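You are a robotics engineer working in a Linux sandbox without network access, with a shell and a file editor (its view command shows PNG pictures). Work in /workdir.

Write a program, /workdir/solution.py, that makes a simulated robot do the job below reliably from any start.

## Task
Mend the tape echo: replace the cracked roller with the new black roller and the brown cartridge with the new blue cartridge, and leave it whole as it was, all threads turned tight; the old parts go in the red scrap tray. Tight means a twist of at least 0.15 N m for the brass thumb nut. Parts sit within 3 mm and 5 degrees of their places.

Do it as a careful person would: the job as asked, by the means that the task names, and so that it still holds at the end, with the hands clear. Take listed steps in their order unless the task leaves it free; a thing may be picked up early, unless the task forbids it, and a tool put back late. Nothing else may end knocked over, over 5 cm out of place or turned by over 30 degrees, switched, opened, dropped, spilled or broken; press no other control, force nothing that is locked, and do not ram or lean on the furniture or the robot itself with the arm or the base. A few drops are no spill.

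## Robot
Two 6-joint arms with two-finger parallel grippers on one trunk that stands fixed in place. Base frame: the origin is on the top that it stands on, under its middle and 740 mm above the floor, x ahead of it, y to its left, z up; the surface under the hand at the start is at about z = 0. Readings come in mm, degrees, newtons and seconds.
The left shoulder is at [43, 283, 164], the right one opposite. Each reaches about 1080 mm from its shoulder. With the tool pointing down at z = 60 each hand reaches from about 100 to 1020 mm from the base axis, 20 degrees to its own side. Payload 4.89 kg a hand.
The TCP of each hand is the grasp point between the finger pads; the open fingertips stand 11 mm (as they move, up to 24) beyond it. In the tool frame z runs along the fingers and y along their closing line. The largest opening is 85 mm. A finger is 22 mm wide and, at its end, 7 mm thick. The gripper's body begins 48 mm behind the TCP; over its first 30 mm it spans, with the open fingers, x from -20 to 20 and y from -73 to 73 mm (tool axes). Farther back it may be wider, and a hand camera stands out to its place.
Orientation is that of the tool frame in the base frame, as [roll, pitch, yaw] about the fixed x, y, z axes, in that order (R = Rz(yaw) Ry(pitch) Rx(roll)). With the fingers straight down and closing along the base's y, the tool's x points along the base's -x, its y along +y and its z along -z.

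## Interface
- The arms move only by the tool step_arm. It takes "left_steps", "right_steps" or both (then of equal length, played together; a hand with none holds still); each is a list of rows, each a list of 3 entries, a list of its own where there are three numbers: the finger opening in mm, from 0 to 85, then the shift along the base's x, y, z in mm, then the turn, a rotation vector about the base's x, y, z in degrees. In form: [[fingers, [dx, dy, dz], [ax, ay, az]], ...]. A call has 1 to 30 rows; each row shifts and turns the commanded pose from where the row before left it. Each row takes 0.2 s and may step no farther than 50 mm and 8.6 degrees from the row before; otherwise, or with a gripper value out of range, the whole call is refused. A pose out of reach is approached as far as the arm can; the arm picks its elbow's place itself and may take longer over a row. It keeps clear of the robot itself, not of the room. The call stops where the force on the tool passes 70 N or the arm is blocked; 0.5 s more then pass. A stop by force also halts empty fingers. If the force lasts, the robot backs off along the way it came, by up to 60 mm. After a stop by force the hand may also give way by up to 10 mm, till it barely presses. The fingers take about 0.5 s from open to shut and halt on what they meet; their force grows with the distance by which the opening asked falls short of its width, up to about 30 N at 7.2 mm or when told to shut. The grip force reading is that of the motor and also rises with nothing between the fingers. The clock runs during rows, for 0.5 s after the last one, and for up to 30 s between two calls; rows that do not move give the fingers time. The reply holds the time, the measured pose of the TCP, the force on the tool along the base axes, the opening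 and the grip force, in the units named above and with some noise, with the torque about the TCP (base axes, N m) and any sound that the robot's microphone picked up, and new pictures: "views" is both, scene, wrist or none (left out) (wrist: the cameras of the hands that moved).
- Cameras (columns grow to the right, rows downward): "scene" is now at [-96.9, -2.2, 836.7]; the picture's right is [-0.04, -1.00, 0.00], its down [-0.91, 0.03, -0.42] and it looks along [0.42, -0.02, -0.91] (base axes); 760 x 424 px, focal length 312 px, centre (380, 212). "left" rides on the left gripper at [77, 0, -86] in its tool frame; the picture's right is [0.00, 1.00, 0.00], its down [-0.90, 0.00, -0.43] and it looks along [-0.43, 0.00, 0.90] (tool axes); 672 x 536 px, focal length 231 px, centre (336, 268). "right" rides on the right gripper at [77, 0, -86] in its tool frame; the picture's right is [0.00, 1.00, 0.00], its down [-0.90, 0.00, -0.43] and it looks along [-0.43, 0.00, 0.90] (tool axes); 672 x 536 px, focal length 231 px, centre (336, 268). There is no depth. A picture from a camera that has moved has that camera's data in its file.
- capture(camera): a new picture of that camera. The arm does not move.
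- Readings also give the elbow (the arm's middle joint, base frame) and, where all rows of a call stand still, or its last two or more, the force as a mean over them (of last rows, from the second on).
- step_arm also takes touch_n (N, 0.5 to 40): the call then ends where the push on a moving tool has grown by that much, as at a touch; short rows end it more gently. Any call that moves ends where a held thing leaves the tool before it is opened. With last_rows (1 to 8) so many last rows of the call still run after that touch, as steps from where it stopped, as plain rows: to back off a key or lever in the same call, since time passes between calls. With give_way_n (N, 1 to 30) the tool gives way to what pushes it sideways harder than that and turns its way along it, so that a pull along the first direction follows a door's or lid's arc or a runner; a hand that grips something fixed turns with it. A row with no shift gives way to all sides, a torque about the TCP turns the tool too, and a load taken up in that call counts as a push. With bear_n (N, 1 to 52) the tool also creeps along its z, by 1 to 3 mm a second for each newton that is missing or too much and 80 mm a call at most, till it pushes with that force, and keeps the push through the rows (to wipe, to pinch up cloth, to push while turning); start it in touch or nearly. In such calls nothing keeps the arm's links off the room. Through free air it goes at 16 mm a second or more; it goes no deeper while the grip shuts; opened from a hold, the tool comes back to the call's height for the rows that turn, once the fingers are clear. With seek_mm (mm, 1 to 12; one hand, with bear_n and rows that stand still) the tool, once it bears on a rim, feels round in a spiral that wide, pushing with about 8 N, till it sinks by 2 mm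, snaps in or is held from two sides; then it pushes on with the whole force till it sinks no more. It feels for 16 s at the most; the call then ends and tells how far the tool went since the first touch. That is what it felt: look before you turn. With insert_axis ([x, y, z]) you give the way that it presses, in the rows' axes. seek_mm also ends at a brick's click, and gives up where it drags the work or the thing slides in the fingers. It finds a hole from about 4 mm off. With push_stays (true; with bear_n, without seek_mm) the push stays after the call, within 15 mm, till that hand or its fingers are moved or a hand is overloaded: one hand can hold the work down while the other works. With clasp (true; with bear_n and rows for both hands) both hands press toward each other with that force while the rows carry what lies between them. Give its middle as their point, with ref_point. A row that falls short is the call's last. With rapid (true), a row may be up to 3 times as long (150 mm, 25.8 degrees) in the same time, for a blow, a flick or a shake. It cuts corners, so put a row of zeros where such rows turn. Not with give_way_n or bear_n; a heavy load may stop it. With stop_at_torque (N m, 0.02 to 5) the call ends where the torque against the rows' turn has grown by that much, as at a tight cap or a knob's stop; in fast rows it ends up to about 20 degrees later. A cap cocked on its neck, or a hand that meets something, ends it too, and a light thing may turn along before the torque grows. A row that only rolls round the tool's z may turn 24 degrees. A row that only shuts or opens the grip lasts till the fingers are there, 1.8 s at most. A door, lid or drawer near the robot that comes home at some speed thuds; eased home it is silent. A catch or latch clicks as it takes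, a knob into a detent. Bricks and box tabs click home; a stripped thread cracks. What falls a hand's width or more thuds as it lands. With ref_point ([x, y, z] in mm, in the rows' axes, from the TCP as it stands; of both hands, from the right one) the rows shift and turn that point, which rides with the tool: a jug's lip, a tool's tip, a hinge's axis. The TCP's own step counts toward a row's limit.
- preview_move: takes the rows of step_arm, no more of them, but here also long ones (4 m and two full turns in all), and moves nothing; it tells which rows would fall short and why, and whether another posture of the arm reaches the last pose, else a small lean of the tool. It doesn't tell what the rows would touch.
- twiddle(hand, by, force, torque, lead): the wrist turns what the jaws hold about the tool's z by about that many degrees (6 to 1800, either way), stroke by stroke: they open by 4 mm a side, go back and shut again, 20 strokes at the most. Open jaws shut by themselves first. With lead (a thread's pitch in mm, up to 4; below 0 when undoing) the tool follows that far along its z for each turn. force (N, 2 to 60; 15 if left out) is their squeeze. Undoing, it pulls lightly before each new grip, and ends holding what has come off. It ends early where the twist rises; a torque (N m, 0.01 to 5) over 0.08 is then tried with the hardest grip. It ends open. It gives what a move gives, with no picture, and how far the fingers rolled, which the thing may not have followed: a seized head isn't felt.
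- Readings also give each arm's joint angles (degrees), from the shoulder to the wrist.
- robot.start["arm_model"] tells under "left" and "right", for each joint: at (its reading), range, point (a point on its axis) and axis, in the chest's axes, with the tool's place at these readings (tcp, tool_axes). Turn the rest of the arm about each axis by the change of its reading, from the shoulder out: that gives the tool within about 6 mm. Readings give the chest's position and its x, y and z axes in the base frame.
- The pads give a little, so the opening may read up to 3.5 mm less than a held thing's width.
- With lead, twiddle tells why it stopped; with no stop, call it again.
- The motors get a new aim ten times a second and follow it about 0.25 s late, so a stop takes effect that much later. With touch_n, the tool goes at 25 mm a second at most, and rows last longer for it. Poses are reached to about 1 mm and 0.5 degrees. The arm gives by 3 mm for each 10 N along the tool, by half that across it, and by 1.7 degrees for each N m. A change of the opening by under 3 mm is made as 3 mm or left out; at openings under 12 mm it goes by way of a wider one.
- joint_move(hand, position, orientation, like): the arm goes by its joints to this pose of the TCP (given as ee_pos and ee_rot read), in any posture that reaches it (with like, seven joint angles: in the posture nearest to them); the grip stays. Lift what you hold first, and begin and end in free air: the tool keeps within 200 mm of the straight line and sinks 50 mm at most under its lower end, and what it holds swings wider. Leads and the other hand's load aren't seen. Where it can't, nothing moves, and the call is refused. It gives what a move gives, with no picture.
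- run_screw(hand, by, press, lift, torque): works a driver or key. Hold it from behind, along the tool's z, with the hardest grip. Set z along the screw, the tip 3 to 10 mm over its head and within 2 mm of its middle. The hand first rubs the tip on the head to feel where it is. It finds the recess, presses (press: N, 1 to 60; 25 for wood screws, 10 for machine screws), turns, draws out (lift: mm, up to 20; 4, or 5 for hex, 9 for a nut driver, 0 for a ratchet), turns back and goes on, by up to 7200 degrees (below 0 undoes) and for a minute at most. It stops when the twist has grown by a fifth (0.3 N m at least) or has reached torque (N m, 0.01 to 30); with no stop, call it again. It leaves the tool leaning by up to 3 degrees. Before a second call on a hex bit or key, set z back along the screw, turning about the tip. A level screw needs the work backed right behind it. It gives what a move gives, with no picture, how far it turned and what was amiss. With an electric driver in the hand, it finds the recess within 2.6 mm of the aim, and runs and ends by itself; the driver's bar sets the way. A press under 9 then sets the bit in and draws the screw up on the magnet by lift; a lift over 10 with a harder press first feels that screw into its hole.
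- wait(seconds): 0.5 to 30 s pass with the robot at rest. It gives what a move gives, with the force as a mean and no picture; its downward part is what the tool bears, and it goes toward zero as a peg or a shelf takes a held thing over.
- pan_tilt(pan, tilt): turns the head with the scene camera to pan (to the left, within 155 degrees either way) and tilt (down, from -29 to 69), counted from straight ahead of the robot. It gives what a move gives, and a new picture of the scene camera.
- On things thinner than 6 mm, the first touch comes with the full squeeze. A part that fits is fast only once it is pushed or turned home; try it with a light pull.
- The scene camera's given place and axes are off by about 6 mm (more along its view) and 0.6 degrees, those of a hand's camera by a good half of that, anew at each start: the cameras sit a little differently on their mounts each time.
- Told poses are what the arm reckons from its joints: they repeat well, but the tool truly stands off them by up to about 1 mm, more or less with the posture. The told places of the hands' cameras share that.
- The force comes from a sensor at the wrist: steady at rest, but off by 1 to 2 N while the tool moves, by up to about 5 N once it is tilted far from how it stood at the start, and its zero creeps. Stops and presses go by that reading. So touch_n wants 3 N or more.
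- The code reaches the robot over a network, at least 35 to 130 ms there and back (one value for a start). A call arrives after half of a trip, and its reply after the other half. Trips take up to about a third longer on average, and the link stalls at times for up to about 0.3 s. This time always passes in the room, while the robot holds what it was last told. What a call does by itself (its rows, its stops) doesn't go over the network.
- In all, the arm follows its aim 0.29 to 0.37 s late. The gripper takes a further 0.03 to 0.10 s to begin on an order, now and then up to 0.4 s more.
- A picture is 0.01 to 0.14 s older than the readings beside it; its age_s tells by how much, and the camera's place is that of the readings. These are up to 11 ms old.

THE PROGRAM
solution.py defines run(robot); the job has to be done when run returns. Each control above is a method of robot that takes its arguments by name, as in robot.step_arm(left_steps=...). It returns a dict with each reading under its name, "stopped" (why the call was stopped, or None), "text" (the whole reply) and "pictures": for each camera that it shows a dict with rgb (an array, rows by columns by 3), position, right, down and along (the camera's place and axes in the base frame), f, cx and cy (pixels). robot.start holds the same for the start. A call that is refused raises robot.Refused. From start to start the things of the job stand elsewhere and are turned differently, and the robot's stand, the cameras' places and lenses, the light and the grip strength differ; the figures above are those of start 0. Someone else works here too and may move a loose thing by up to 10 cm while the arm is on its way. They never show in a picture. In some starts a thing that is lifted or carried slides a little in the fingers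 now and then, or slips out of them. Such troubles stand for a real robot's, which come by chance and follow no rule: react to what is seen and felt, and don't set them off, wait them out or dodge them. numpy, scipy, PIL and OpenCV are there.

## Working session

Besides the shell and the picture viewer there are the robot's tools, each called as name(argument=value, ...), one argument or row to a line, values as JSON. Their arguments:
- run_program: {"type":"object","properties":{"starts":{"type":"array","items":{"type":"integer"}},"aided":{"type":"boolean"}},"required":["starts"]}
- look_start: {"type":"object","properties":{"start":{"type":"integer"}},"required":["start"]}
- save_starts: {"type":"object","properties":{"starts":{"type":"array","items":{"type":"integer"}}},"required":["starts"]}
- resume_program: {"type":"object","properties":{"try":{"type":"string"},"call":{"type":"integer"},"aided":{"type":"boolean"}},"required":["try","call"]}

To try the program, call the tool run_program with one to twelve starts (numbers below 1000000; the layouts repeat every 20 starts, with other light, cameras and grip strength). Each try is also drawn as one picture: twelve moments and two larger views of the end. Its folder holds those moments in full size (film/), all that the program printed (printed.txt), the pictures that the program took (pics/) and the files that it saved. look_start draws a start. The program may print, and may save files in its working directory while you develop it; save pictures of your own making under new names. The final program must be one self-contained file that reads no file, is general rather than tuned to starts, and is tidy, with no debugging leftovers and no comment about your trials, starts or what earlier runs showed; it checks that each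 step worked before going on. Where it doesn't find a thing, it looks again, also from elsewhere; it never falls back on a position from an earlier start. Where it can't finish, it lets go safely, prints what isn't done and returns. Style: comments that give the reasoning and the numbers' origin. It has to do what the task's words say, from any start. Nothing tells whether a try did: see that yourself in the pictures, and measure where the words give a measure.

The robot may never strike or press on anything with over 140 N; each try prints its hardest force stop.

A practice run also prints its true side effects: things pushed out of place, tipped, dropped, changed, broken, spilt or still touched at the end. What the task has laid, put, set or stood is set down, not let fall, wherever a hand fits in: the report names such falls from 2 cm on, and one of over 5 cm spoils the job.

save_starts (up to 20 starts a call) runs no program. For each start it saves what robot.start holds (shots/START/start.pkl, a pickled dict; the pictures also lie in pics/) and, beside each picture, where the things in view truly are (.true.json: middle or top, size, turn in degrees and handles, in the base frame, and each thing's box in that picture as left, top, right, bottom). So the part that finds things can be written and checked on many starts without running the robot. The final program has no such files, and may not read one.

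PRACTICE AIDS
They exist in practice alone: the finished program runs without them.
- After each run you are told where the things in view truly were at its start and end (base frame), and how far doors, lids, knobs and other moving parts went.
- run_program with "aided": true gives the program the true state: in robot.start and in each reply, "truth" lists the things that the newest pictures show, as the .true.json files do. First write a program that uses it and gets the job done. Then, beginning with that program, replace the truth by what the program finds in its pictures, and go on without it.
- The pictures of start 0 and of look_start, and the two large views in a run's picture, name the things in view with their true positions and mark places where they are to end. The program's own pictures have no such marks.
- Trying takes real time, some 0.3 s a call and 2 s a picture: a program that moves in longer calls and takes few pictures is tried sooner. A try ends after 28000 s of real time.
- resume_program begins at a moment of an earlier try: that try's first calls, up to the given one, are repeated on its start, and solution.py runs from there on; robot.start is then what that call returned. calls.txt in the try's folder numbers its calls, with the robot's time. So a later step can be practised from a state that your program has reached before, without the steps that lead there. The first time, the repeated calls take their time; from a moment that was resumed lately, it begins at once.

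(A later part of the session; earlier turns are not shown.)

```bash
cd /workdir && cat src/n_hand.py
```

```text
# ---------------------------------------------------------------------------------------------
# The working hand: getting about, finding a part, taking it and setting it down
# ---------------------------------------------------------------------------------------------

class Hand:
    HOVER = 40  # mm back along the tool from where it grips
    # Places from which the hand's camera sees all that the arm can reach: from high up, and nearer.
    HIGH = (430, 400, 500, 0), (430, 120, 500, 0), (350, -100, 490, -50)
    LOW = (400, 560, 300, 30), (450, 330, 300, 0), (280, 200, 300, 0), (420, 0, 300, 0), (220, -120, 300, -90), (
        380, -260, 300, -45)

    def __init__(self, robot):
        self.arm, self.idle, self.bench = Arm(robot, 'left'), Arm(robot, 'right'), Bench()
        self.held = None  # the part between the fingers
        self.hold = np.eye(4)  # its pose in the tool frame
        self.apparent_hold = None  # the same as one picture gave it, with that picture's bias

    # ----- getting about

    def bulk(self, opening=None):
        """Points all over the hand and what it holds, in the tool frame."""
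        points = hull_points(hand_shape(self.arm.read('width') if opening is None else opening), 11)
        return np.vstack([points, carry(self.hold, self.held.kind.points)]) if self.held else points

    def ceiling(self):
        """A map of the height that is safe to pass at.

        A load goes low, so that it would not fall far; the empty hand keeps well clear. Both pass
        over what someone may have moved by up to 100 mm: a part (21 mm high), or the parked cover.
        """
        heights, cover = cv2.dilate(self.bench.heights(self.held), disc(18)), self.bench.cover
        if cover is not self.held and cover.pose is not None and cover.pose[2, 3] < DECK:
            heights = np.maximum(heights, cv2.dilate(height_map([(cover.pose, COVER.shape)]), disc(100)) - 5)
        return np.maximum(heights, 20) + (12 if self.held else 22)

    @staticmethod
    def rise_needed(tool, bulk, ceiling):
        points = carry(tool, bulk)
        return (ceiling[cell_of(points)] - points[:, 2]).max()

    def cleared(self, tool):
        return raised(tool, max(0, self.rise_needed(tool, self.bulk(85), self.ceiling())))

    def route(self, goal, opening=None):
        """Poses that take the tool up, over all that is in the way, and down to the goal."""
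        start, ceiling = self.arm.aim, self.ceiling() + (0 if self.held else 8)
        bulk = np.vstack([self.bulk(), self.bulk(opening)])
        berth = 340 if self.held is self.bench.cover else 260
        poses = np.array([start] + self.arm.line(start, goal, 10, 4, berth))
        if self.held:
            poses[:, 2, 3] = min(start[2, 3], goal[2, 3])
        lowest = poses[:, 2, 3] + [max(0, self.rise_needed(pose, bulk, ceiling)) for pose in poses]
        lowest[0] = max(lowest[0], start[2, 3])
        # Ramps in place of steps, as the arm lags and would cut corners.
        steps = [untwist(inv(a) @ b)[3:] for a, b in zip(poses, poses[1:])]
        along = np.r_[0, np.cumsum(norm(np.diff(poses[:, :2, 3], axis=0), axis=1) + norm(steps, axis=1))]
        poses[:, 2, 3] = (lowest - 1.5 * abs(along - along[:, None])).max(1)
        pace = 28 if self.held else 45
        path = self.arm.line(start, poses[0], pace) + [poses[0]] if poses[0, 2, 3] > start[2, 3] + 1 else [poses[0]]
        for pose, following in zip(poses[1:], poses[2:]):
            step = untwist(inv(path[-1]) @ following)
            if norm(step[:3]) > pace or norm(step[3:]) > 8.3:
                path.append(pose)
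        path += [poses[-1]] * 2
        if abs(poses[-1, 2, 3] - goal[2, 3]) > 0.1:
            path += self.arm.line(poses[-1], goal, pace) + [goal]
        return path

    def travel(self, goal, opening=None):
        """Go to the goal. The fingers change their opening only once they have risen clear."""
        path = self.route(goal, opening)
        if not self.arm.can_follow(path):
            raise OutOfReach('the arm cannot get there')
        rising = sum(norm(pose[:2, 3] - path[0][:2, 3]) < 0.5 for pose in path[:len(path) // 2])
        later = self.arm.grip if opening is None else opening
        self.arm.follow(path, [self.arm.grip] * rising + [later] * (len(path) - rising))

    def has_room(self, tool, openings, part, margin):
        """Whether the hand and the arm fit in at this pose, with the part itself left out."""
        points = carry(tool, np.vstack([hull_points(hand_shape(opening), 7) for opening in openings]))
        if points[:, 2].min() < min(margin, 0.8) or (self.bench.clutter[cell_of(points)] > points[:, 2] + 25).any():
            return False
        if clearance(points, self.bench.solids(part)) < margin:
            return False
        joints = self.arm.posture(tool)
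        if joints is None:
            return False
        links, heights = self.arm.link_points(joints), cv2.dilate(self.bench.heights(part), disc(Arm.LINK_RADIUS))
        return (links[:, 2] - heights[cell_of(links)]).min() > Arm.LINK_RADIUS

    def feel(self, goal, force=5., expected=0., pace=4.):
        """Go straight to the goal, or as far as a touch. Returns the distance that was left.

        The force reading is noisy in motion, so a touch that comes earlier than expected mm from
        the goal counts only if it comes again at the same place.
        """
        way, left = unit(goal[:3, 3] - self.arm.aim[:3, 3]), np.inf
        for _ in range(4):
            stopped = self.arm.run(self.arm.line(self.arm.aim, goal, pace), touch_n=force)
            if stopped and 'force on the tool changed' not in stopped:
                raise Setback(stopped)
            before, left = left, (goal[:3, 3] - self.arm.pose[:3, 3]) @ way
            if not stopped or left < expected or before - left < 0.7:
                break
        return left

    # ----- finding a part

    def look(self):
        if self.held:
            self.held.pose = self.arm.pose @ self.hold
        return self.arm.look()

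    def look_from(self, tool):
        """A picture from this pose, as a list that is empty if the arm cannot get there."""
        if self.arm.posture(tool) is None:
            return []
        try:
            self.travel(tool, None if self.held else 85)
        except OutOfReach:
            return []
        return [self.look()]

    def close_views(self, point, spread, height, count, part=None):
        """Pictures of what lies within spread of a point, from near by and from different sides."""
        ceiling, bulk, options = self.ceiling(), self.bulk(None if self.held else 85), []
        ring = point + circle(ORIGIN, spread, ANY, 8)[:, :3]
        now = lean_and_yaw(self.arm.aim)[1]
        for yaw, ahead, aside in itertools.product(range(-180, 180, 30), (0, 70), (0, -60, 60)):
            tool = standing(point, yaw) @ shift(ahead, aside, height + ahead / 2) @ DOWN
            tool = raised(tool, max(0, self.rise_needed(tool, bulk, ceiling)))
            eye = carry(tool, CAMERA)
            unseen = hidden(ring, eye, self.bench.solids(part) + [(tool, hand_shape(85))]).mean()
            cost = norm(eye - point) + 300 * unseen + 0.15 * abs(wrap(yaw - now)) + 0.2 * abs(yaw) + 0.3 * abs(aside)
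            options.append((cost, eye, tool))
        views = []
        for _, eye, tool in sorted(options, key=lambda option: option[0]):
            if len(views) < count and all(norm(eye - view.eye) > 70 for view in views):
                views += self.look_from(tool)
        return views

    def inspect(self, part, guess):
        """Look closely for a part round the guess. Returns whether its pose is now known.

        A find that is doubtful, or far from the middle of the pictures, has to stand a second look.
        """
        for again in range(3):
            height = (90 if part.kind is COVER else 65) + 12 * (again % 2)
            views = self.close_views(guess[:3, 3], part.kind.width / 2, height, 2, part)
            if len(views) < 2:
                return False
            likeness, pose = self.bench.identify(views, part, guess)
            note('inspect', part.name, likeness, pose)
            if likeness < LIKELY:
                return False
            off = norm(pose[:3, 3] - guess[:3, 3])
            if (likeness > CERTAIN and off < 30) or (again and off < 3):
                part.pose = pose
                if pose[2, 3] > DECK:
                    self.check_echo(views, part)
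                return True
            guess = pose
        return False

    def check_echo(self, views, measured):
        """The echo may slide a little when it is worked on; seated parts go with it, save one just measured."""
        bench = self.bench
        slack = [3, 3, 0.01, 0.01, 0.01, 1]
        echo, found = fit(views, deck_edges, bench.echo, slack, (8, 6, 4, 3, 2, 1.5), bench.loose())
        note('echo', 'echo', found, echo, untwist(inv(bench.echo) @ echo))
        if found > 0.5:
            for part in bench.parts:
                if part is not measured and part.pose is not None and bench.offset(part)[0] < 4:
                    part.pose = echo @ inv(bench.echo) @ part.pose
            bench.echo = echo

    def overview(self, places):
        """Pictures from these places (x, y, z, yaw), each raised as far as is needed."""
        tools = [self.cleared(standing(place[:3], place[3]) @ DOWN) for place in places]
        return [view for tool in tools for view in self.look_from(tool)]

    def search(self, part, views, near):
        return any(self.inspect(part, shift(*point)) for point in self.bench.suspects(views, part, near[:3, 3])[:4])

    def locate(self, part):
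        """Find a part: where it was last, else wherever its paint shows from higher up."""
        last = part.pose
        if last is not None and self.inspect(part, last):
            return
        for places in (self.HIGH, self.LOW):
            if self.search(part, self.overview(places), self.bench.echo if last is None else last):
                return
        raise Lost(f'the {part.name} is not to be seen')

    def confirm(self, part):
        """Refine a part's place from one more picture. Returns False if it should show there and does not."""
        view = self.look()
        if view.sees(carry(part.pose, part.kind.points), self.bench.solids(part)).mean() < 0.5:
            return True
        likeness, pose = self.bench.refit([view], part, part.pose, [2, 2, 0.05, 0.1, 0.1, 2], (3, 2, 1.5))
        note('confirm', part.name, likeness, pose)
        if likeness > 0.5:
            part.pose = pose
        return likeness > 0.4

    # ----- taking a part

    def grip_at(self, part, grip, width):
        """The opening with which the hand gets to this grip, and the tool's pose, or None."""
        for spare, lift in itertools.product((14, 9), (0, 1, 2)):
            tool = part.pose @ grip @ shift(z=-lift)
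            if self.has_room(tool, (width, width + spare), part, 0.8):
                hover = tool @ shift(z=-self.HOVER)
                if not self.has_room(hover, (width + spare,), part, 3):
                    return None
                reachable = self.arm.can_follow(self.route(hover, width + spare) + [tool])
                return (grip @ shift(z=-lift), width, width + spare) if reachable else None
        return None

    def working_grip(self, part):
        """A grip from straight above on a part that stands upright, or None."""
        if tilt(part.pose) > 5:
            return None
        kind, yaw = part.kind, heading(part.pose)
        wanted = heading(self.bench.echo) - yaw if kind.is_round else 0 if abs(yaw) < 90 else 180
        for spin in sorted(range(-180, 180, 15 if kind.is_round else 180), key=abs):
            found = self.grip_at(part, kind.grip(wanted + spin), kind.width)
            if found:
                return found
        return None

    def righting_grip(self, part):
        """The grip that brings a part nearest to upright when it is set down again, or None.

        The hand may lean by 50 degrees to take and by 30 to set down, so a part on its side needs
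        one such move and one that lies upside down needs two.
        """
        kind, options = part.kind, []
        spins = range(0, 360, 15 if kind.is_round or kind is COVER else 90)
        for spin, pitch in itertools.product(spins, range(-180, 180, 10)):
            tool = part.pose @ kind.grip(spin, pitch)
            lean, askew = angle(tool[:3, 2], -Z), abs(90 - angle(tool[:3, 1], Z))
            if lean < 52:
                cost = lean + askew + abs(pitch) + 3 * max(0, abs(pitch) - 30) + 0.05 * abs(lean_and_yaw(tool)[1])
                options.append((cost, spin, pitch, lean))
        for _, spin, pitch, lean in sorted(options)[:150]:
            low_side = np.sign((part.pose @ kind.grip(spin, pitch) @ DOWN)[2, 0])
            for depth, side in ((None, 0), (kind.depth - 2, 3), (1, 5), (1, 7)):
                found = self.grip_at(part, kind.grip(spin, pitch, depth, low_side * side), kind.span(spin))
                if found:
                    return found
        return None

    def grasp(self, part, grip, width, opening):
        """Close the fingers on a part, looking at it twice more on the way."""
        self.travel(part.pose @ grip @ shift(z=-self.HOVER), opening)
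        if not self.confirm(part):
            raise Setback(f'the {part.name} has moved')
        self.arm.go(part.pose @ grip @ shift(z=-self.HOVER + 8))
        short = self.feel(part.pose @ grip, 6, 2)
        if short > 3.5:
            raise Setback(f'the fingers met something above the {part.name}')
        if short > 0.9:
            self.arm.go(self.arm.pose @ shift(z=-1.5))
        self.confirm(part)
        self.close_on(part, width)

    def pinch(self, part, width):
        if not -4.5 < self.arm.fingers(0) - width < 3.5:
            self.arm.fingers(min(85, width + 14))
            raise Setback(f'the fingers missed the {part.name}')

    def close_on(self, part, width):
        """Take hold. The pads centre the part and square it up; its frame is spun to face the hand."""
        self.pinch(part, width)
        hold = inv(self.arm.pose) @ part.pose
        spin = heading(inv(hold) @ inv(DOWN)) if tilt(part.pose) < 60 else 0
        hold = hold @ turn(Z, spin if part.kind.is_round else 180 * round(spin / 180))
        hold[1, 3] = 0
        self.held, self.hold = part, hold
        self.apparent_hold = self.see_hold(self.look(), hold)

    def is_holding(self):
        return self.held is not None and self.arm.grip == 0 and self.arm.read('width') > 8

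    def draw(self, distance, force=25.):
        """Lift the held part slowly along its own axis, off whatever it sits on or in."""
        axis = (self.arm.aim @ self.hold)[:3, 2] if tilt(self.arm.aim @ self.hold) < 5 else Z
        if self.feel(shift(*distance * axis) @ self.arm.aim, force) > 4:
            raise Setback(f'the {self.held.name} is stuck')

    def see_hold(self, view, hold):
        """How the held part looks to sit, or None.

        It can slide along the pads and swivel between them, though the cap's blunt outline does not
        show a swivel. The cover can also spin on its round knob.
        """
        kind, tool, results = self.held.kind, self.arm.pose, []
        swivel = 0.5 if kind is CAP else 8
        slack = [1.5, 0.5, 3, 0.5, swivel, 3 if kind is COVER else 0.3]
        moves = [np.eye(4), shift(z=3), shift(z=7), turn(Y, -1.5 * swivel), turn(Y, 1.5 * swivel)]
        for move in moves + [turn(Z, spin) for spin in (-3, 3, -6, 6, -10, 10) if kind is COVER]:
            guess = tool @ shift(*hold[:3, 3]) @ move @ shift(*-hold[:3, 3]) @ hold
            results.append(fit([view], kind.edges, guess, slack, (4, 3, 2, 2, 1.5, 1.5), self.bench.solids(self.held)))
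        pose, found = max(results, key=lambda result: result[1] + 0.05 * (result is results[0]))
        note('hold', self.held.name, found, pose, untwist(inv(tool @ self.hold) @ pose))
        return inv(tool) @ pose if found > 0.4 else None

    def check_hold(self, view):
        """Correct the hold if it has clearly changed since the grasp.

        One picture is good to about 1 mm across its line of sight, and tells little along it.
        """
        before = self.hold if self.apparent_hold is None else self.apparent_hold
        now = self.see_hold(view, before)
        if now is not None:
            slide = norm(np.cross((now - before)[:3, 3], unit(CAMERA)))
            swivel = np.radians(norm(untwist(inv(before) @ now)[3:])) * self.held.kind.shape[:, 1, 0].max()
            if max(slide, swivel) > 1.1:
                self.hold, self.apparent_hold = now @ inv(before) @ self.hold, now

    # ----- setting a part down

    def landing(self, empty, level, margin):
        """The tool's pose that sets the held part down near by, on empty cells with a margin round it."""
        part, here = self.held, self.arm.pose @ self.hold
        room = cv2.distanceTransform(empty.astype(np.uint8), cv2.DIST_L2, 5) * CELL
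        lean = -untwist(tipped((DOWN @ self.hold)[:3, 2]))[3:]
        attitude = turn(lean * min(1, 30 / max(norm(lean), 1e-6)), 1) @ DOWN
        attitude = shift(*-(attitude @ self.hold)[:3, 3] * (1, 1, 0)) @ attitude
        attitude = raised(attitude, level - carry(attitude, self.bulk())[:, 2].min())
        footprint = np.unique(np.round(carry(attitude @ self.hold, part.kind.points) * (1, 1, 0) / CELL), axis=0) * CELL
        width, now = self.arm.read('width'), lean_and_yaw(self.arm.aim)[1]
        places = CELLS[::2, ::2][room[::2, ::2] > margin + part.kind.width / 2]
        options = []
        for yaw in range(-180, 180, 15):
            free = room[cell_of(places[:, None] + carry(turn(Z, yaw), footprint))].min(1)
            cost = norm((places - here[:3, 3])[:, :2], axis=1) + 0.4 * abs(wrap(yaw - now)) + 0.4 * abs(yaw)
            cost -= 3 * np.minimum(free, 2 * margin)
            options += [(c, yaw, tuple(place)) for c, place in zip(cost[free > margin], places[free > margin])]
        for _, yaw, place in sorted(options)[:3000:3]:
            tool = standing(place, yaw) @ attitude
            if self.has_room(raised(tool, 5), (width + 16,), part, 3) and self.arm.can_follow(self.route(tool)):
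                return tool
        return None

    def set_down(self, tool):
        """Lower the held part till it is felt to stand, and let go."""
        self.travel(raised(tool, 16))
        short = self.feel(raised(tool, -6), 4, 9)
        if short > 6 + 12:
            raise Setback(f'something is in the way of the {self.held.name}')
        self.let_go()

    def let_go(self):
        part = self.held
        part.pose = self.arm.pose @ self.hold
        self.held = None
        self.arm.fingers(min(85, round(float(self.arm.read('width'))) + 12))
        self.arm.go(self.arm.aim @ shift(z=-self.HOVER), pace=15)

    def park(self):
        """Set the held part down on the bare table, with room for the fingers round it.

        It goes neither close to an arm's base, nor so far out that the arm could not rise over it.
        """
        bench, radius = self.bench, self.arm.radius(CELLS)
        empty = bench.bare & (bench.heights(self.held) == 0) & (CELLS[..., 0] > 130)
        empty &= (radius > 225) & (radius < 790) & (norm(CELLS - self.arm.base * (1, -1, 1), axis=2) > 225)
        for margin in (14, 6) if self.held.kind is COVER else (28, 16):
            tool = self.landing(empty, 0, margin)
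            if tool is not None:
                return self.set_down(tool)
        raise Setback(f'there is no room for the {self.held.name}')

    def take(self, part):
        """Get a part that has just been located into the working grip; if it lies badly, move it first."""
        for _ in range(5):
            grip = self.working_grip(part)
            if grip:
                return self.grasp(part, *grip)
            grip = self.righting_grip(part)
            if not grip:
                raise Setback(f'the fingers cannot get at the {part.name}')
            self.grasp(part, *grip)
            self.draw(15)
            self.park()
            self.locate(part)
        raise Setback(f'the {part.name} does not stay upright')
```

```bash
cd /workdir && cat src/p_job.py src/z_dev.py
```

```text
# ---------------------------------------------------------------------------------------------
# The job
# ---------------------------------------------------------------------------------------------

class Mender(Hand):
    PITCH = 0.8  # of the studs' thread, mm
    STROKE = 320  # degrees that the wrist rolls between two grips on a nut
    TIGHT = 0.22  # N m that must be felt: the 0.15 asked for, and the noise of the wrist's sensor
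    SNUG = 0.35  # N m to aim at, since a thread comes undone with less twist than went into it

    # ----- getting ready

    def stow(self):
        """One arm does the job. The other points back and outward, where its shoulder is least in the way."""
        for limb in (self.idle, self.arm):
            limb.go(raised(limb.aim, 470 - limb.aim[2, 3]))
        self.idle.swing_to(-145, 520)

    def survey(self):
        """Find the echo, the tray, the board, the new parts and the free table."""
        arm, bench = self.arm, self.bench
        views = self.overview(self.HIGH)
        if not views:
            raise Setback('the hand gets no view of the table')
        bench.read_wood(views)
        bench.find_leaflet(views)
        if not bench.find_echo(views) and not bench.find_echo(self.overview(self.LOW)):
            raise Lost('the tape echo is not to be seen')
        for part in (bench.cover, *bench.nuts):
            part.pose = bench.seat(part)
        bench.map_table(views)
        self.calibrate()
        for view in views:
            view.pose = view.told @ arm.mount
        bench.find_leaflet(views)
        bench.find_tray(views)
        bench.find_board(views)
        for part in (bench.cartridges[1], bench.rollers[1]):
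            self.search(part, views, bench.board if bench.board is not None else bench.echo)
        bench.map_table(views)

    def calibrate(self):
        """Measure the camera's seat on the hand, and the echo's pose, from pictures all round it."""
        bench, views = self.bench, []
        for x, y, z, yaw, pitch in ((10, -30, 215, -90, 0), (50, 0, 240, 0, 0), (-10, 0, 205, 0, -20),
                                    (70, 0, 205, 0, 20), (20, 0, 185, 0, 0), (10, 30, 215, 90, 0)):
            tool = bench.echo @ standing((x, y, z), yaw) @ turn(Y, pitch) @ DOWN
            views += self.look_from(self.cleared(tool))
        found, echo, mount = bench.fit_echo_and_mount(views)
        note('calibrate', 'echo', found, echo, untwist(mount))
        if found < 0.65:
            raise Setback('the tape echo does not match its pictures')
        bench.echo, self.arm.mount = echo, mount
        for part in (bench.cover, *bench.nuts, bench.cap, bench.rollers[0], bench.cartridges[0]):
            part.pose = bench.seat(part)

    def attempt(self, step):
        """Do a step, and begin it afresh after a setback."""
        for _ in range(7):
            try:
                return step()
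            except Lost:
                raise
            except Setback as setback:
                print(f'Trying again: {setback}.')
            with contextlib.suppress(Setback):
                self.recover()
        raise Setback('too many setbacks')

    def recover(self):
        """Get back to an empty hand in free air."""
        if self.is_holding():
            try:
                self.draw(10)
                return self.park()
            except Setback:
                pass
        if self.held:
            self.held.pose = self.arm.pose @ self.hold
            ground = height_map(self.bench.supports(self.held))[cell_of(self.held.pose[:3, 3])]
            self.held.pose[2, 3] = min(self.held.pose[2, 3], ground + self.held.kind.foot)
            self.held = None
            self.arm.fingers(min(85, round(float(self.arm.read('width'))) + 12))
        back = self.arm.line(self.arm.aim, self.arm.aim @ shift(z=-30), 10)
        if self.arm.can_follow(back):
            self.arm.run(back)

    # ----- the nuts

    def grip_for_strokes(self, nut, way):
        """Grip a nut on its stud with the wrist at the start of a stroke; way is 1 to undo, -1 to do up."""
        nut.pose = standing(nut.pose[:3, 3], heading(self.bench.echo))
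        joints = self.arm.solve(nut.pose @ NUT.grip())
        if joints is None:
            raise OutOfReach(f'the arm cannot get at the {nut.name}')
        roll = joints[5] * self.arm.axes[5, 2]
        self.grasp(nut, NUT.grip(-way * self.STROKE / 2 - roll), NUT.width, 38)

    def stroke(self, way, **options):
        """Roll the wrist through one stroke, following the thread."""
        start, shares = self.arm.aim, np.arange(1, 15) / 14
        return self.arm.run([raised(start, way * share * self.PITCH * self.STROKE / 360)
                             @ turn(Z, -way * share * self.STROKE) for share in shares], **options)

    def swing_back(self, nut, way, side_load):
        """Open, roll back to the start of a stroke, and grip again.

        The hand also gives way to the mean side load of the last stroke (the arm yields 0.15 mm
        a newton), so that it comes to turn about the stud's true axis and does not shove the echo.
        """
        start = shift(*np.clip(0.1 * side_load[:2], -0.6, 0.6)) @ self.arm.aim
        nut.pose = start @ self.hold
        back = [start @ turn(Z, way * share * self.STROKE) for share in np.arange(15) / 14]
        self.arm.follow(back, [36] * len(back))
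        self.pinch(nut, NUT.width)

    def pulls_free(self):
        """Whether the gripped nut follows a light pull; on its thread it holds back by 3 N a mm."""
        arm, gripped = self.arm, self.arm.aim
        at_rest = arm.read('contact_force')[2]
        for up in (2.5, 5):
            arm.follow([raised(gripped, up)] * 3)
            if at_rest - arm.read('contact_force')[2] > 2.5:
                arm.follow([gripped] * 2)
                return False
        return True

    def unscrew(self, nut):
        """Turn a nut till it is free, and lift it off its stud. The thread is 5 mm long."""
        undone = self.bench.offset(nut)[1]
        self.grip_for_strokes(nut, 1)
        for _ in range(12):
            load = self.arm.read('contact_force')
            if self.stroke(1):
                raise Setback('the nut could not be turned')
            load = (load + self.arm.read('contact_force')) / 2
            undone += self.PITCH * self.STROKE / 360
            if undone > 3.5 and self.pulls_free():
                return self.draw(16, 12)
            self.swing_back(nut, 1, load)
        raise Setback('the nut does not come free')

    def on_stud(self, nut):
        aside, up, askew = self.bench.offset(nut)
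        return aside < 3.5 and up < 12 and askew < 15

    def remove_nut(self, nut):
        self.locate(nut)
        if self.on_stud(nut):
            self.unscrew(nut)
        elif self.on_table(nut):
            return
        else:
            self.take(nut)
            self.draw(20)
        self.park()
        self.locate(nut)

    def tighten(self, degrees, torque):
        return 'rose to the torque asked' in self.arm.twiddle(by=degrees, force=30, torque=torque, lead=self.PITCH)

    def fit_nut(self, nut):
        """Start a nut on its stud, run it down and tighten it."""
        self.locate(nut)
        if not self.on_stud(nut):
            self.take(nut)
            self.draw(15)
            self.insert(nut, 14, 5.5, 6)
            self.let_go()
            self.locate(nut)
            if not self.on_stud(nut):
                raise Setback('the nut is not on its stud')
        self.grip_for_strokes(nut, -1)
        for _ in range(12):
            load = self.arm.read('contact_force')
            if self.stroke(-1, stop_at_torque=0.1):
                break
            self.swing_back(nut, -1, (load + self.arm.read('contact_force')) / 2)
        nut.pose, self.held = self.arm.aim @ self.hold, None
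        self.arm.fingers(36)
        self.arm.go(self.bench.seat(nut) @ NUT.grip())
        if not any(self.tighten(200, self.TIGHT) for _ in range(3)):
            raise Setback('the nut does not get tight')
        self.tighten(40, self.SNUG)  # weak fingers slip before that, which does no harm
        self.arm.fingers(38)
        self.verify_seated(nut, 1.5)

    # ----- the other parts

    def on_table(self, part):
        """Whether a part lies on the table, clear of the echo."""
        points = carry(part.pose, part.kind.points)
        return points[:, 2].min() < 12 and clearance(points, [(self.bench.echo, ECHO)]) > 3

    def lift_out(self, part):
        """Take a part, and draw it clear of any post, stud or bracket."""
        self.take(part)
        on_echo = part.pose[2, 3] > DECK
        self.draw(52 if on_echo and part.kind is COVER else 24 if on_echo else 15, 40 if part.kind is CAP else 20)

    def remove(self, part):
        self.locate(part)
        if not self.on_table(part):
            self.lift_out(part)
            self.park()
            self.locate(part)

    def look_at_tray(self):
        bench = self.bench
        if bench.tray is None or not bench.find_tray(self.close_views(bench.tray[:3, 3], 70, 140, 1)):
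            if not any(bench.find_tray(self.overview(places)) for places in (self.HIGH, self.LOW)):
                raise Lost('the scrap tray is not to be seen')

    def in_tray(self, part):
        """Whether a part lies low down between the tray's walls, going by fresh pictures of both."""
        self.locate(part)
        if part.pose[2, 3] > DECK:
            return False
        self.look_at_tray()
        points = carry(inv(self.bench.tray) @ part.pose, part.kind.points)
        return (abs(points[:, :2]) < (60, 75)).all() and points[:, 2].min() < 12

    def place_in_tray(self):
        """The tool's pose that lays the held part in the tray: the roller at one end, to leave room."""
        bench = self.bench
        local = carry(inv(bench.tray), CELLS)
        empty = (abs(local[..., :2]) < (56, 71)).all(2) & (bench.heights(self.held) < TRAY_FLOOR + 1)
        if self.held.kind.is_round and bench.cartridges[0].pose[2, 3] > DECK:
            empty &= local[..., 1] * np.sign(carry(inv(bench.tray), bench.echo[:3, 3])[1]) > 10
        tool = self.landing(empty, TRAY_FLOOR, 6)
        if tool is None:
            raise Setback('there is no room in the tray')
        return tool

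    def scrap(self, part):
        bench = self.bench
        if bench.tray is None:
            self.look_at_tray()
        if not self.in_tray(part):
            self.lift_out(part)
            tool = self.place_in_tray()
            self.travel(raised(tool, 30))
            view = self.look()
            tray, found = fit([view], tray_edges, bench.tray, FLAT, (8, 6, 4, 3, 2), bench.loose())
            note('tray', 'red scrap tray', found, tray, untwist(inv(bench.tray) @ tray))
            if found < 0.3 or norm((tray - bench.tray)[:2, 3]) > 6:
                self.look_at_tray()
                tool = self.place_in_tray()
            self.set_down(tool)
            if not self.in_tray(part):
                raise Setback(f'the {part.name} is not in the tray')

    def insert(self, part, entry, rest, force):
        """Lower the held part to its seat; it can meet a rim from entry mm above, and ends at rest mm."""
        arm, bench = self.arm, self.bench
        self.travel(raised(bench.seat(part) @ inv(self.hold), entry + 12))
        view = self.look()
        self.check_hold(view)
        self.check_echo([view], part)
        goal = bench.seat(part) @ inv(self.hold)
        if angle(goal[:3, 2], -Z) > 16 or abs(self.hold[0, 3]) > 9:
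            raise Setback('it has shifted too far in the fingers')
        arm.go(raised(goal, entry + 5))
        short = self.feel(raised(goal, rest - 3), 4, 5)
        note('insert', part.name, short - 3, arm.pose @ self.hold)
        if short > 3 + 2.5:
            stopped = arm.run([arm.aim] * 3, bear_n=force, seek_mm=4, insert_axis=[0, 0, -1])
            short = (arm.pose[2, 3] - goal[2, 3]) - rest + 3
            note('seek', part.name, short - 3, arm.pose @ self.hold)
            if short > 3 + 3 or 'left the tool' in (stopped or ''):
                raise Setback('it does not go in')

    def is_seated(self, part, height):
        aside, up, askew = self.bench.offset(part)
        return aside < 2.2 and -4 < up < height and askew < 3.5

    def verify_seated(self, part, height):
        self.locate(part)
        note('seated', part.name, 0, part.pose, self.bench.offset(part))
        if not self.is_seated(part, height):
            raise Setback('it does not sit in its place')

    def install(self, part):
        self.locate(part)
        if not self.is_seated(part, 2):
            self.lift_out(part)
            self.insert(part, 17 if part.kind is COVER else 22 if part.kind.is_round else 8, 0, 6)
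            self.let_go()
            self.verify_seated(part, 2)

    def fit_cap(self, cap):
        """Start the cap on the post, then press it home with the shut fingertips.

        It stands only 1 mm higher before it snaps in, so the sound has to tell.
        """
        self.locate(cap)
        self.lift_out(cap)
        self.arm.heard = ''
        self.insert(cap, 8, 1.5, 8)
        self.let_go()
        top = self.bench.seat(cap) @ shift(z=CAP.shape[0, 1, 2] + fingertip(0)) @ DOWN
        self.travel(raised(top, 15), 0)
        self.feel(raised(top, -18), 40, np.inf)
        note('press', cap.name, 0, self.arm.pose)
        self.arm.go(raised(top, 25), pace=10)
        if 'snap' not in self.arm.heard and 'click' not in self.arm.heard:
            raise Setback('the cap did not click')
        self.verify_seated(cap, 2)

    # ----- all of it

    def steps(self):
        """Each step first looks whether it is done already, so doing one again is a check on it."""
        bench = self.bench
        (old_roller, new_roller), (old_cartridge, new_cartridge) = bench.rollers, bench.cartridges
        plan = [*(('take off', self.remove_nut, nut) for nut in bench.nuts),
                ('take off', self.remove, bench.cover), ('pull off', self.remove, bench.cap),
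                ('scrap', self.scrap, old_roller), ('fit', self.install, new_roller),
                ('click on', self.fit_cap, bench.cap),
                ('scrap', self.scrap, old_cartridge), ('fit', self.install, new_cartridge),
                ('put on', self.install, bench.cover), *(('tighten', self.fit_nut, nut) for nut in bench.nuts),
                ('check on', self.scrap, old_roller), ('check on', self.scrap, old_cartridge)]
        return [('stow the idle arm', self.stow), ('find the things', self.survey)] + [
            (f'{verb} the {part.name}', functools.partial(step, part)) for verb, step, part in plan]

    def withdraw(self):
        """Leave the hand empty, and high above the work."""
        with contextlib.suppress(Setback):
            self.recover()
        with contextlib.suppress(Setback):
            self.travel(self.cleared(standing(self.HIGH[1][:3]) @ DOWN), 85)


def run(robot):
    mender = Mender(robot)
    to_do = mender.steps()
    try:
        while to_do:
            mender.attempt(to_do[0][1])
            note('done', to_do[0][0])
            to_do.pop(0)
        print('The tape echo is mended, and the old parts are in the tray.')
    except (Setback, robot.Refused) as setback:
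        print(f'Stopped: {setback}. Not done: ' + '; '.join(name for name, _ in to_do) + '.')
    mender.withdraw()


# ======== development only ========
import pickle, time, traceback, builtins
np.set_printoptions(precision=2, suppress=True, linewidth=200)
_S = dict(log=None, robot=None)
def _say(*a): builtins.print(*a, file=_S['log'], flush=True)
def print(*a):
    _say('PRINT', *a)
    if not _S.get('quiet'): builtins.print(*a)
def note(tag, name, score=None, pose=None, *more):
    r = _S['robot']; s = ''
    if pose is not None:
        s = '%s tilt %.1f yaw %.1f' % (pose[:3, 3].round(1), tilt(pose), heading(pose))
        key = {'echo': 'green tape', 'red cap': 'roller cap', 'new roller': 'black roller'}.get(name, name.split()[-1] if 'nut' in name else name)
        ts = [t for t in (r.truth or []) if key in t['name'] and 'centre' in t]
        if ts:
            off = {'nut': -1.6, 'cover': -20.4, 'green tape': 65, 'roller cap': .5}.get(key, 0)
            c = carry(pose, off * Z); t = min(ts, key=lambda t: norm(t['centre'] - c))
            s += ' | err %s t%s y%s' % ((c - t['centre']).round(1), t['tilt'], t['yaw'])
    m = _S['mender']; b = m.bench
    if r.f: pickle.dump(('note', dict(tag=tag, name=name, score=score, pose=pose, n=r.n), dict(echo=b.echo, tray=b.tray, board=b.board, leaflet=b.leaflet, wood=b.wood, poses=[p.pose for p in b.parts],
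        mount=m.arm.mount, held=m.held and m.held.name, hold=m.hold, maps=(b.bare, b.clutter) if tag == 'done' else None)), r.f); r.f.flush()
    _say('  *', r.n, tag, name, '' if score is None else '%.2f' % score, s, *[np.round(m, 2) for m in more])
class _Rec:
    def __init__(s, robot):
        s.r = robot; s.start = robot.start; s.Refused = robot.Refused; s.n = 0; s.truth = robot.start.get('truth'); s.f = open('rec.pkl', 'wb')
        s.keep('start', {}, robot.start)
    def keep(s, name, k, r):
        if s.f:
            r = dict(r); r['pictures'] = {c: {a: b for a, b in p.items() if a != 'rgb'} for c, p in (r.get('pictures') or {}).items()}
            pickle.dump((name, k, r), s.f); s.f.flush()
    def __getattr__(s, name):
        def call(**k):
            s.n += 1
            try: r = getattr(s.r, name)(**k)
            except s.Refused as e:
                _say(s.n, name, 'REFUSED', e); s.keep(name, k, {'refused': str(e)}); raise
            s.keep(name, k, r)
            if name == 'capture': s.truth = r.get('truth')
            elif name == 'preview_move':
                if 'fall short' in r['text']: _say(s.n, 'preview', r['text'][:200].replace('\n', ' '))
            else:
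                h = 'right' if 'right_steps' in k or k.get('hand') == 'right' else 'left'
                ex = [x[:110] for x in r['text'].split('\n') if not x.startswith(('left_', 'right_', 'time_s', 'chest', 'head pan', 'left joints', 'right joints', 'stopped in', 'left elbow', 'right elbow'))]
                _say(s.n, 't%.0f' % r['time_s'], name[:4], len(k.get(h + '_steps', ())), *['%s=%s' % (a, b) for a, b in k.items() if 'steps' not in a], r[h + '_ee_pos'], r[h + '_ee_rot'], 'F', r[h + '_contact_force'], 'w', r[h + '_width'], (r['stopped'] or '')[:90], *ex)
            return r
        return call
_init = Mender.__init__
def _init2(s, robot): _init(s, robot); _S['mender'] = s
Mender.__init__ = _init2
_run = run
def run(robot):
    _S['log'] = _S['log'] or open('log.txt', 'w'); _S['robot'] = _Rec(robot); t = time.process_time()
    try: _run(_S['robot'])
    except Exception: print(traceback.format_exc()[-900:])
    _say('cpu', time.process_time() - t)
```

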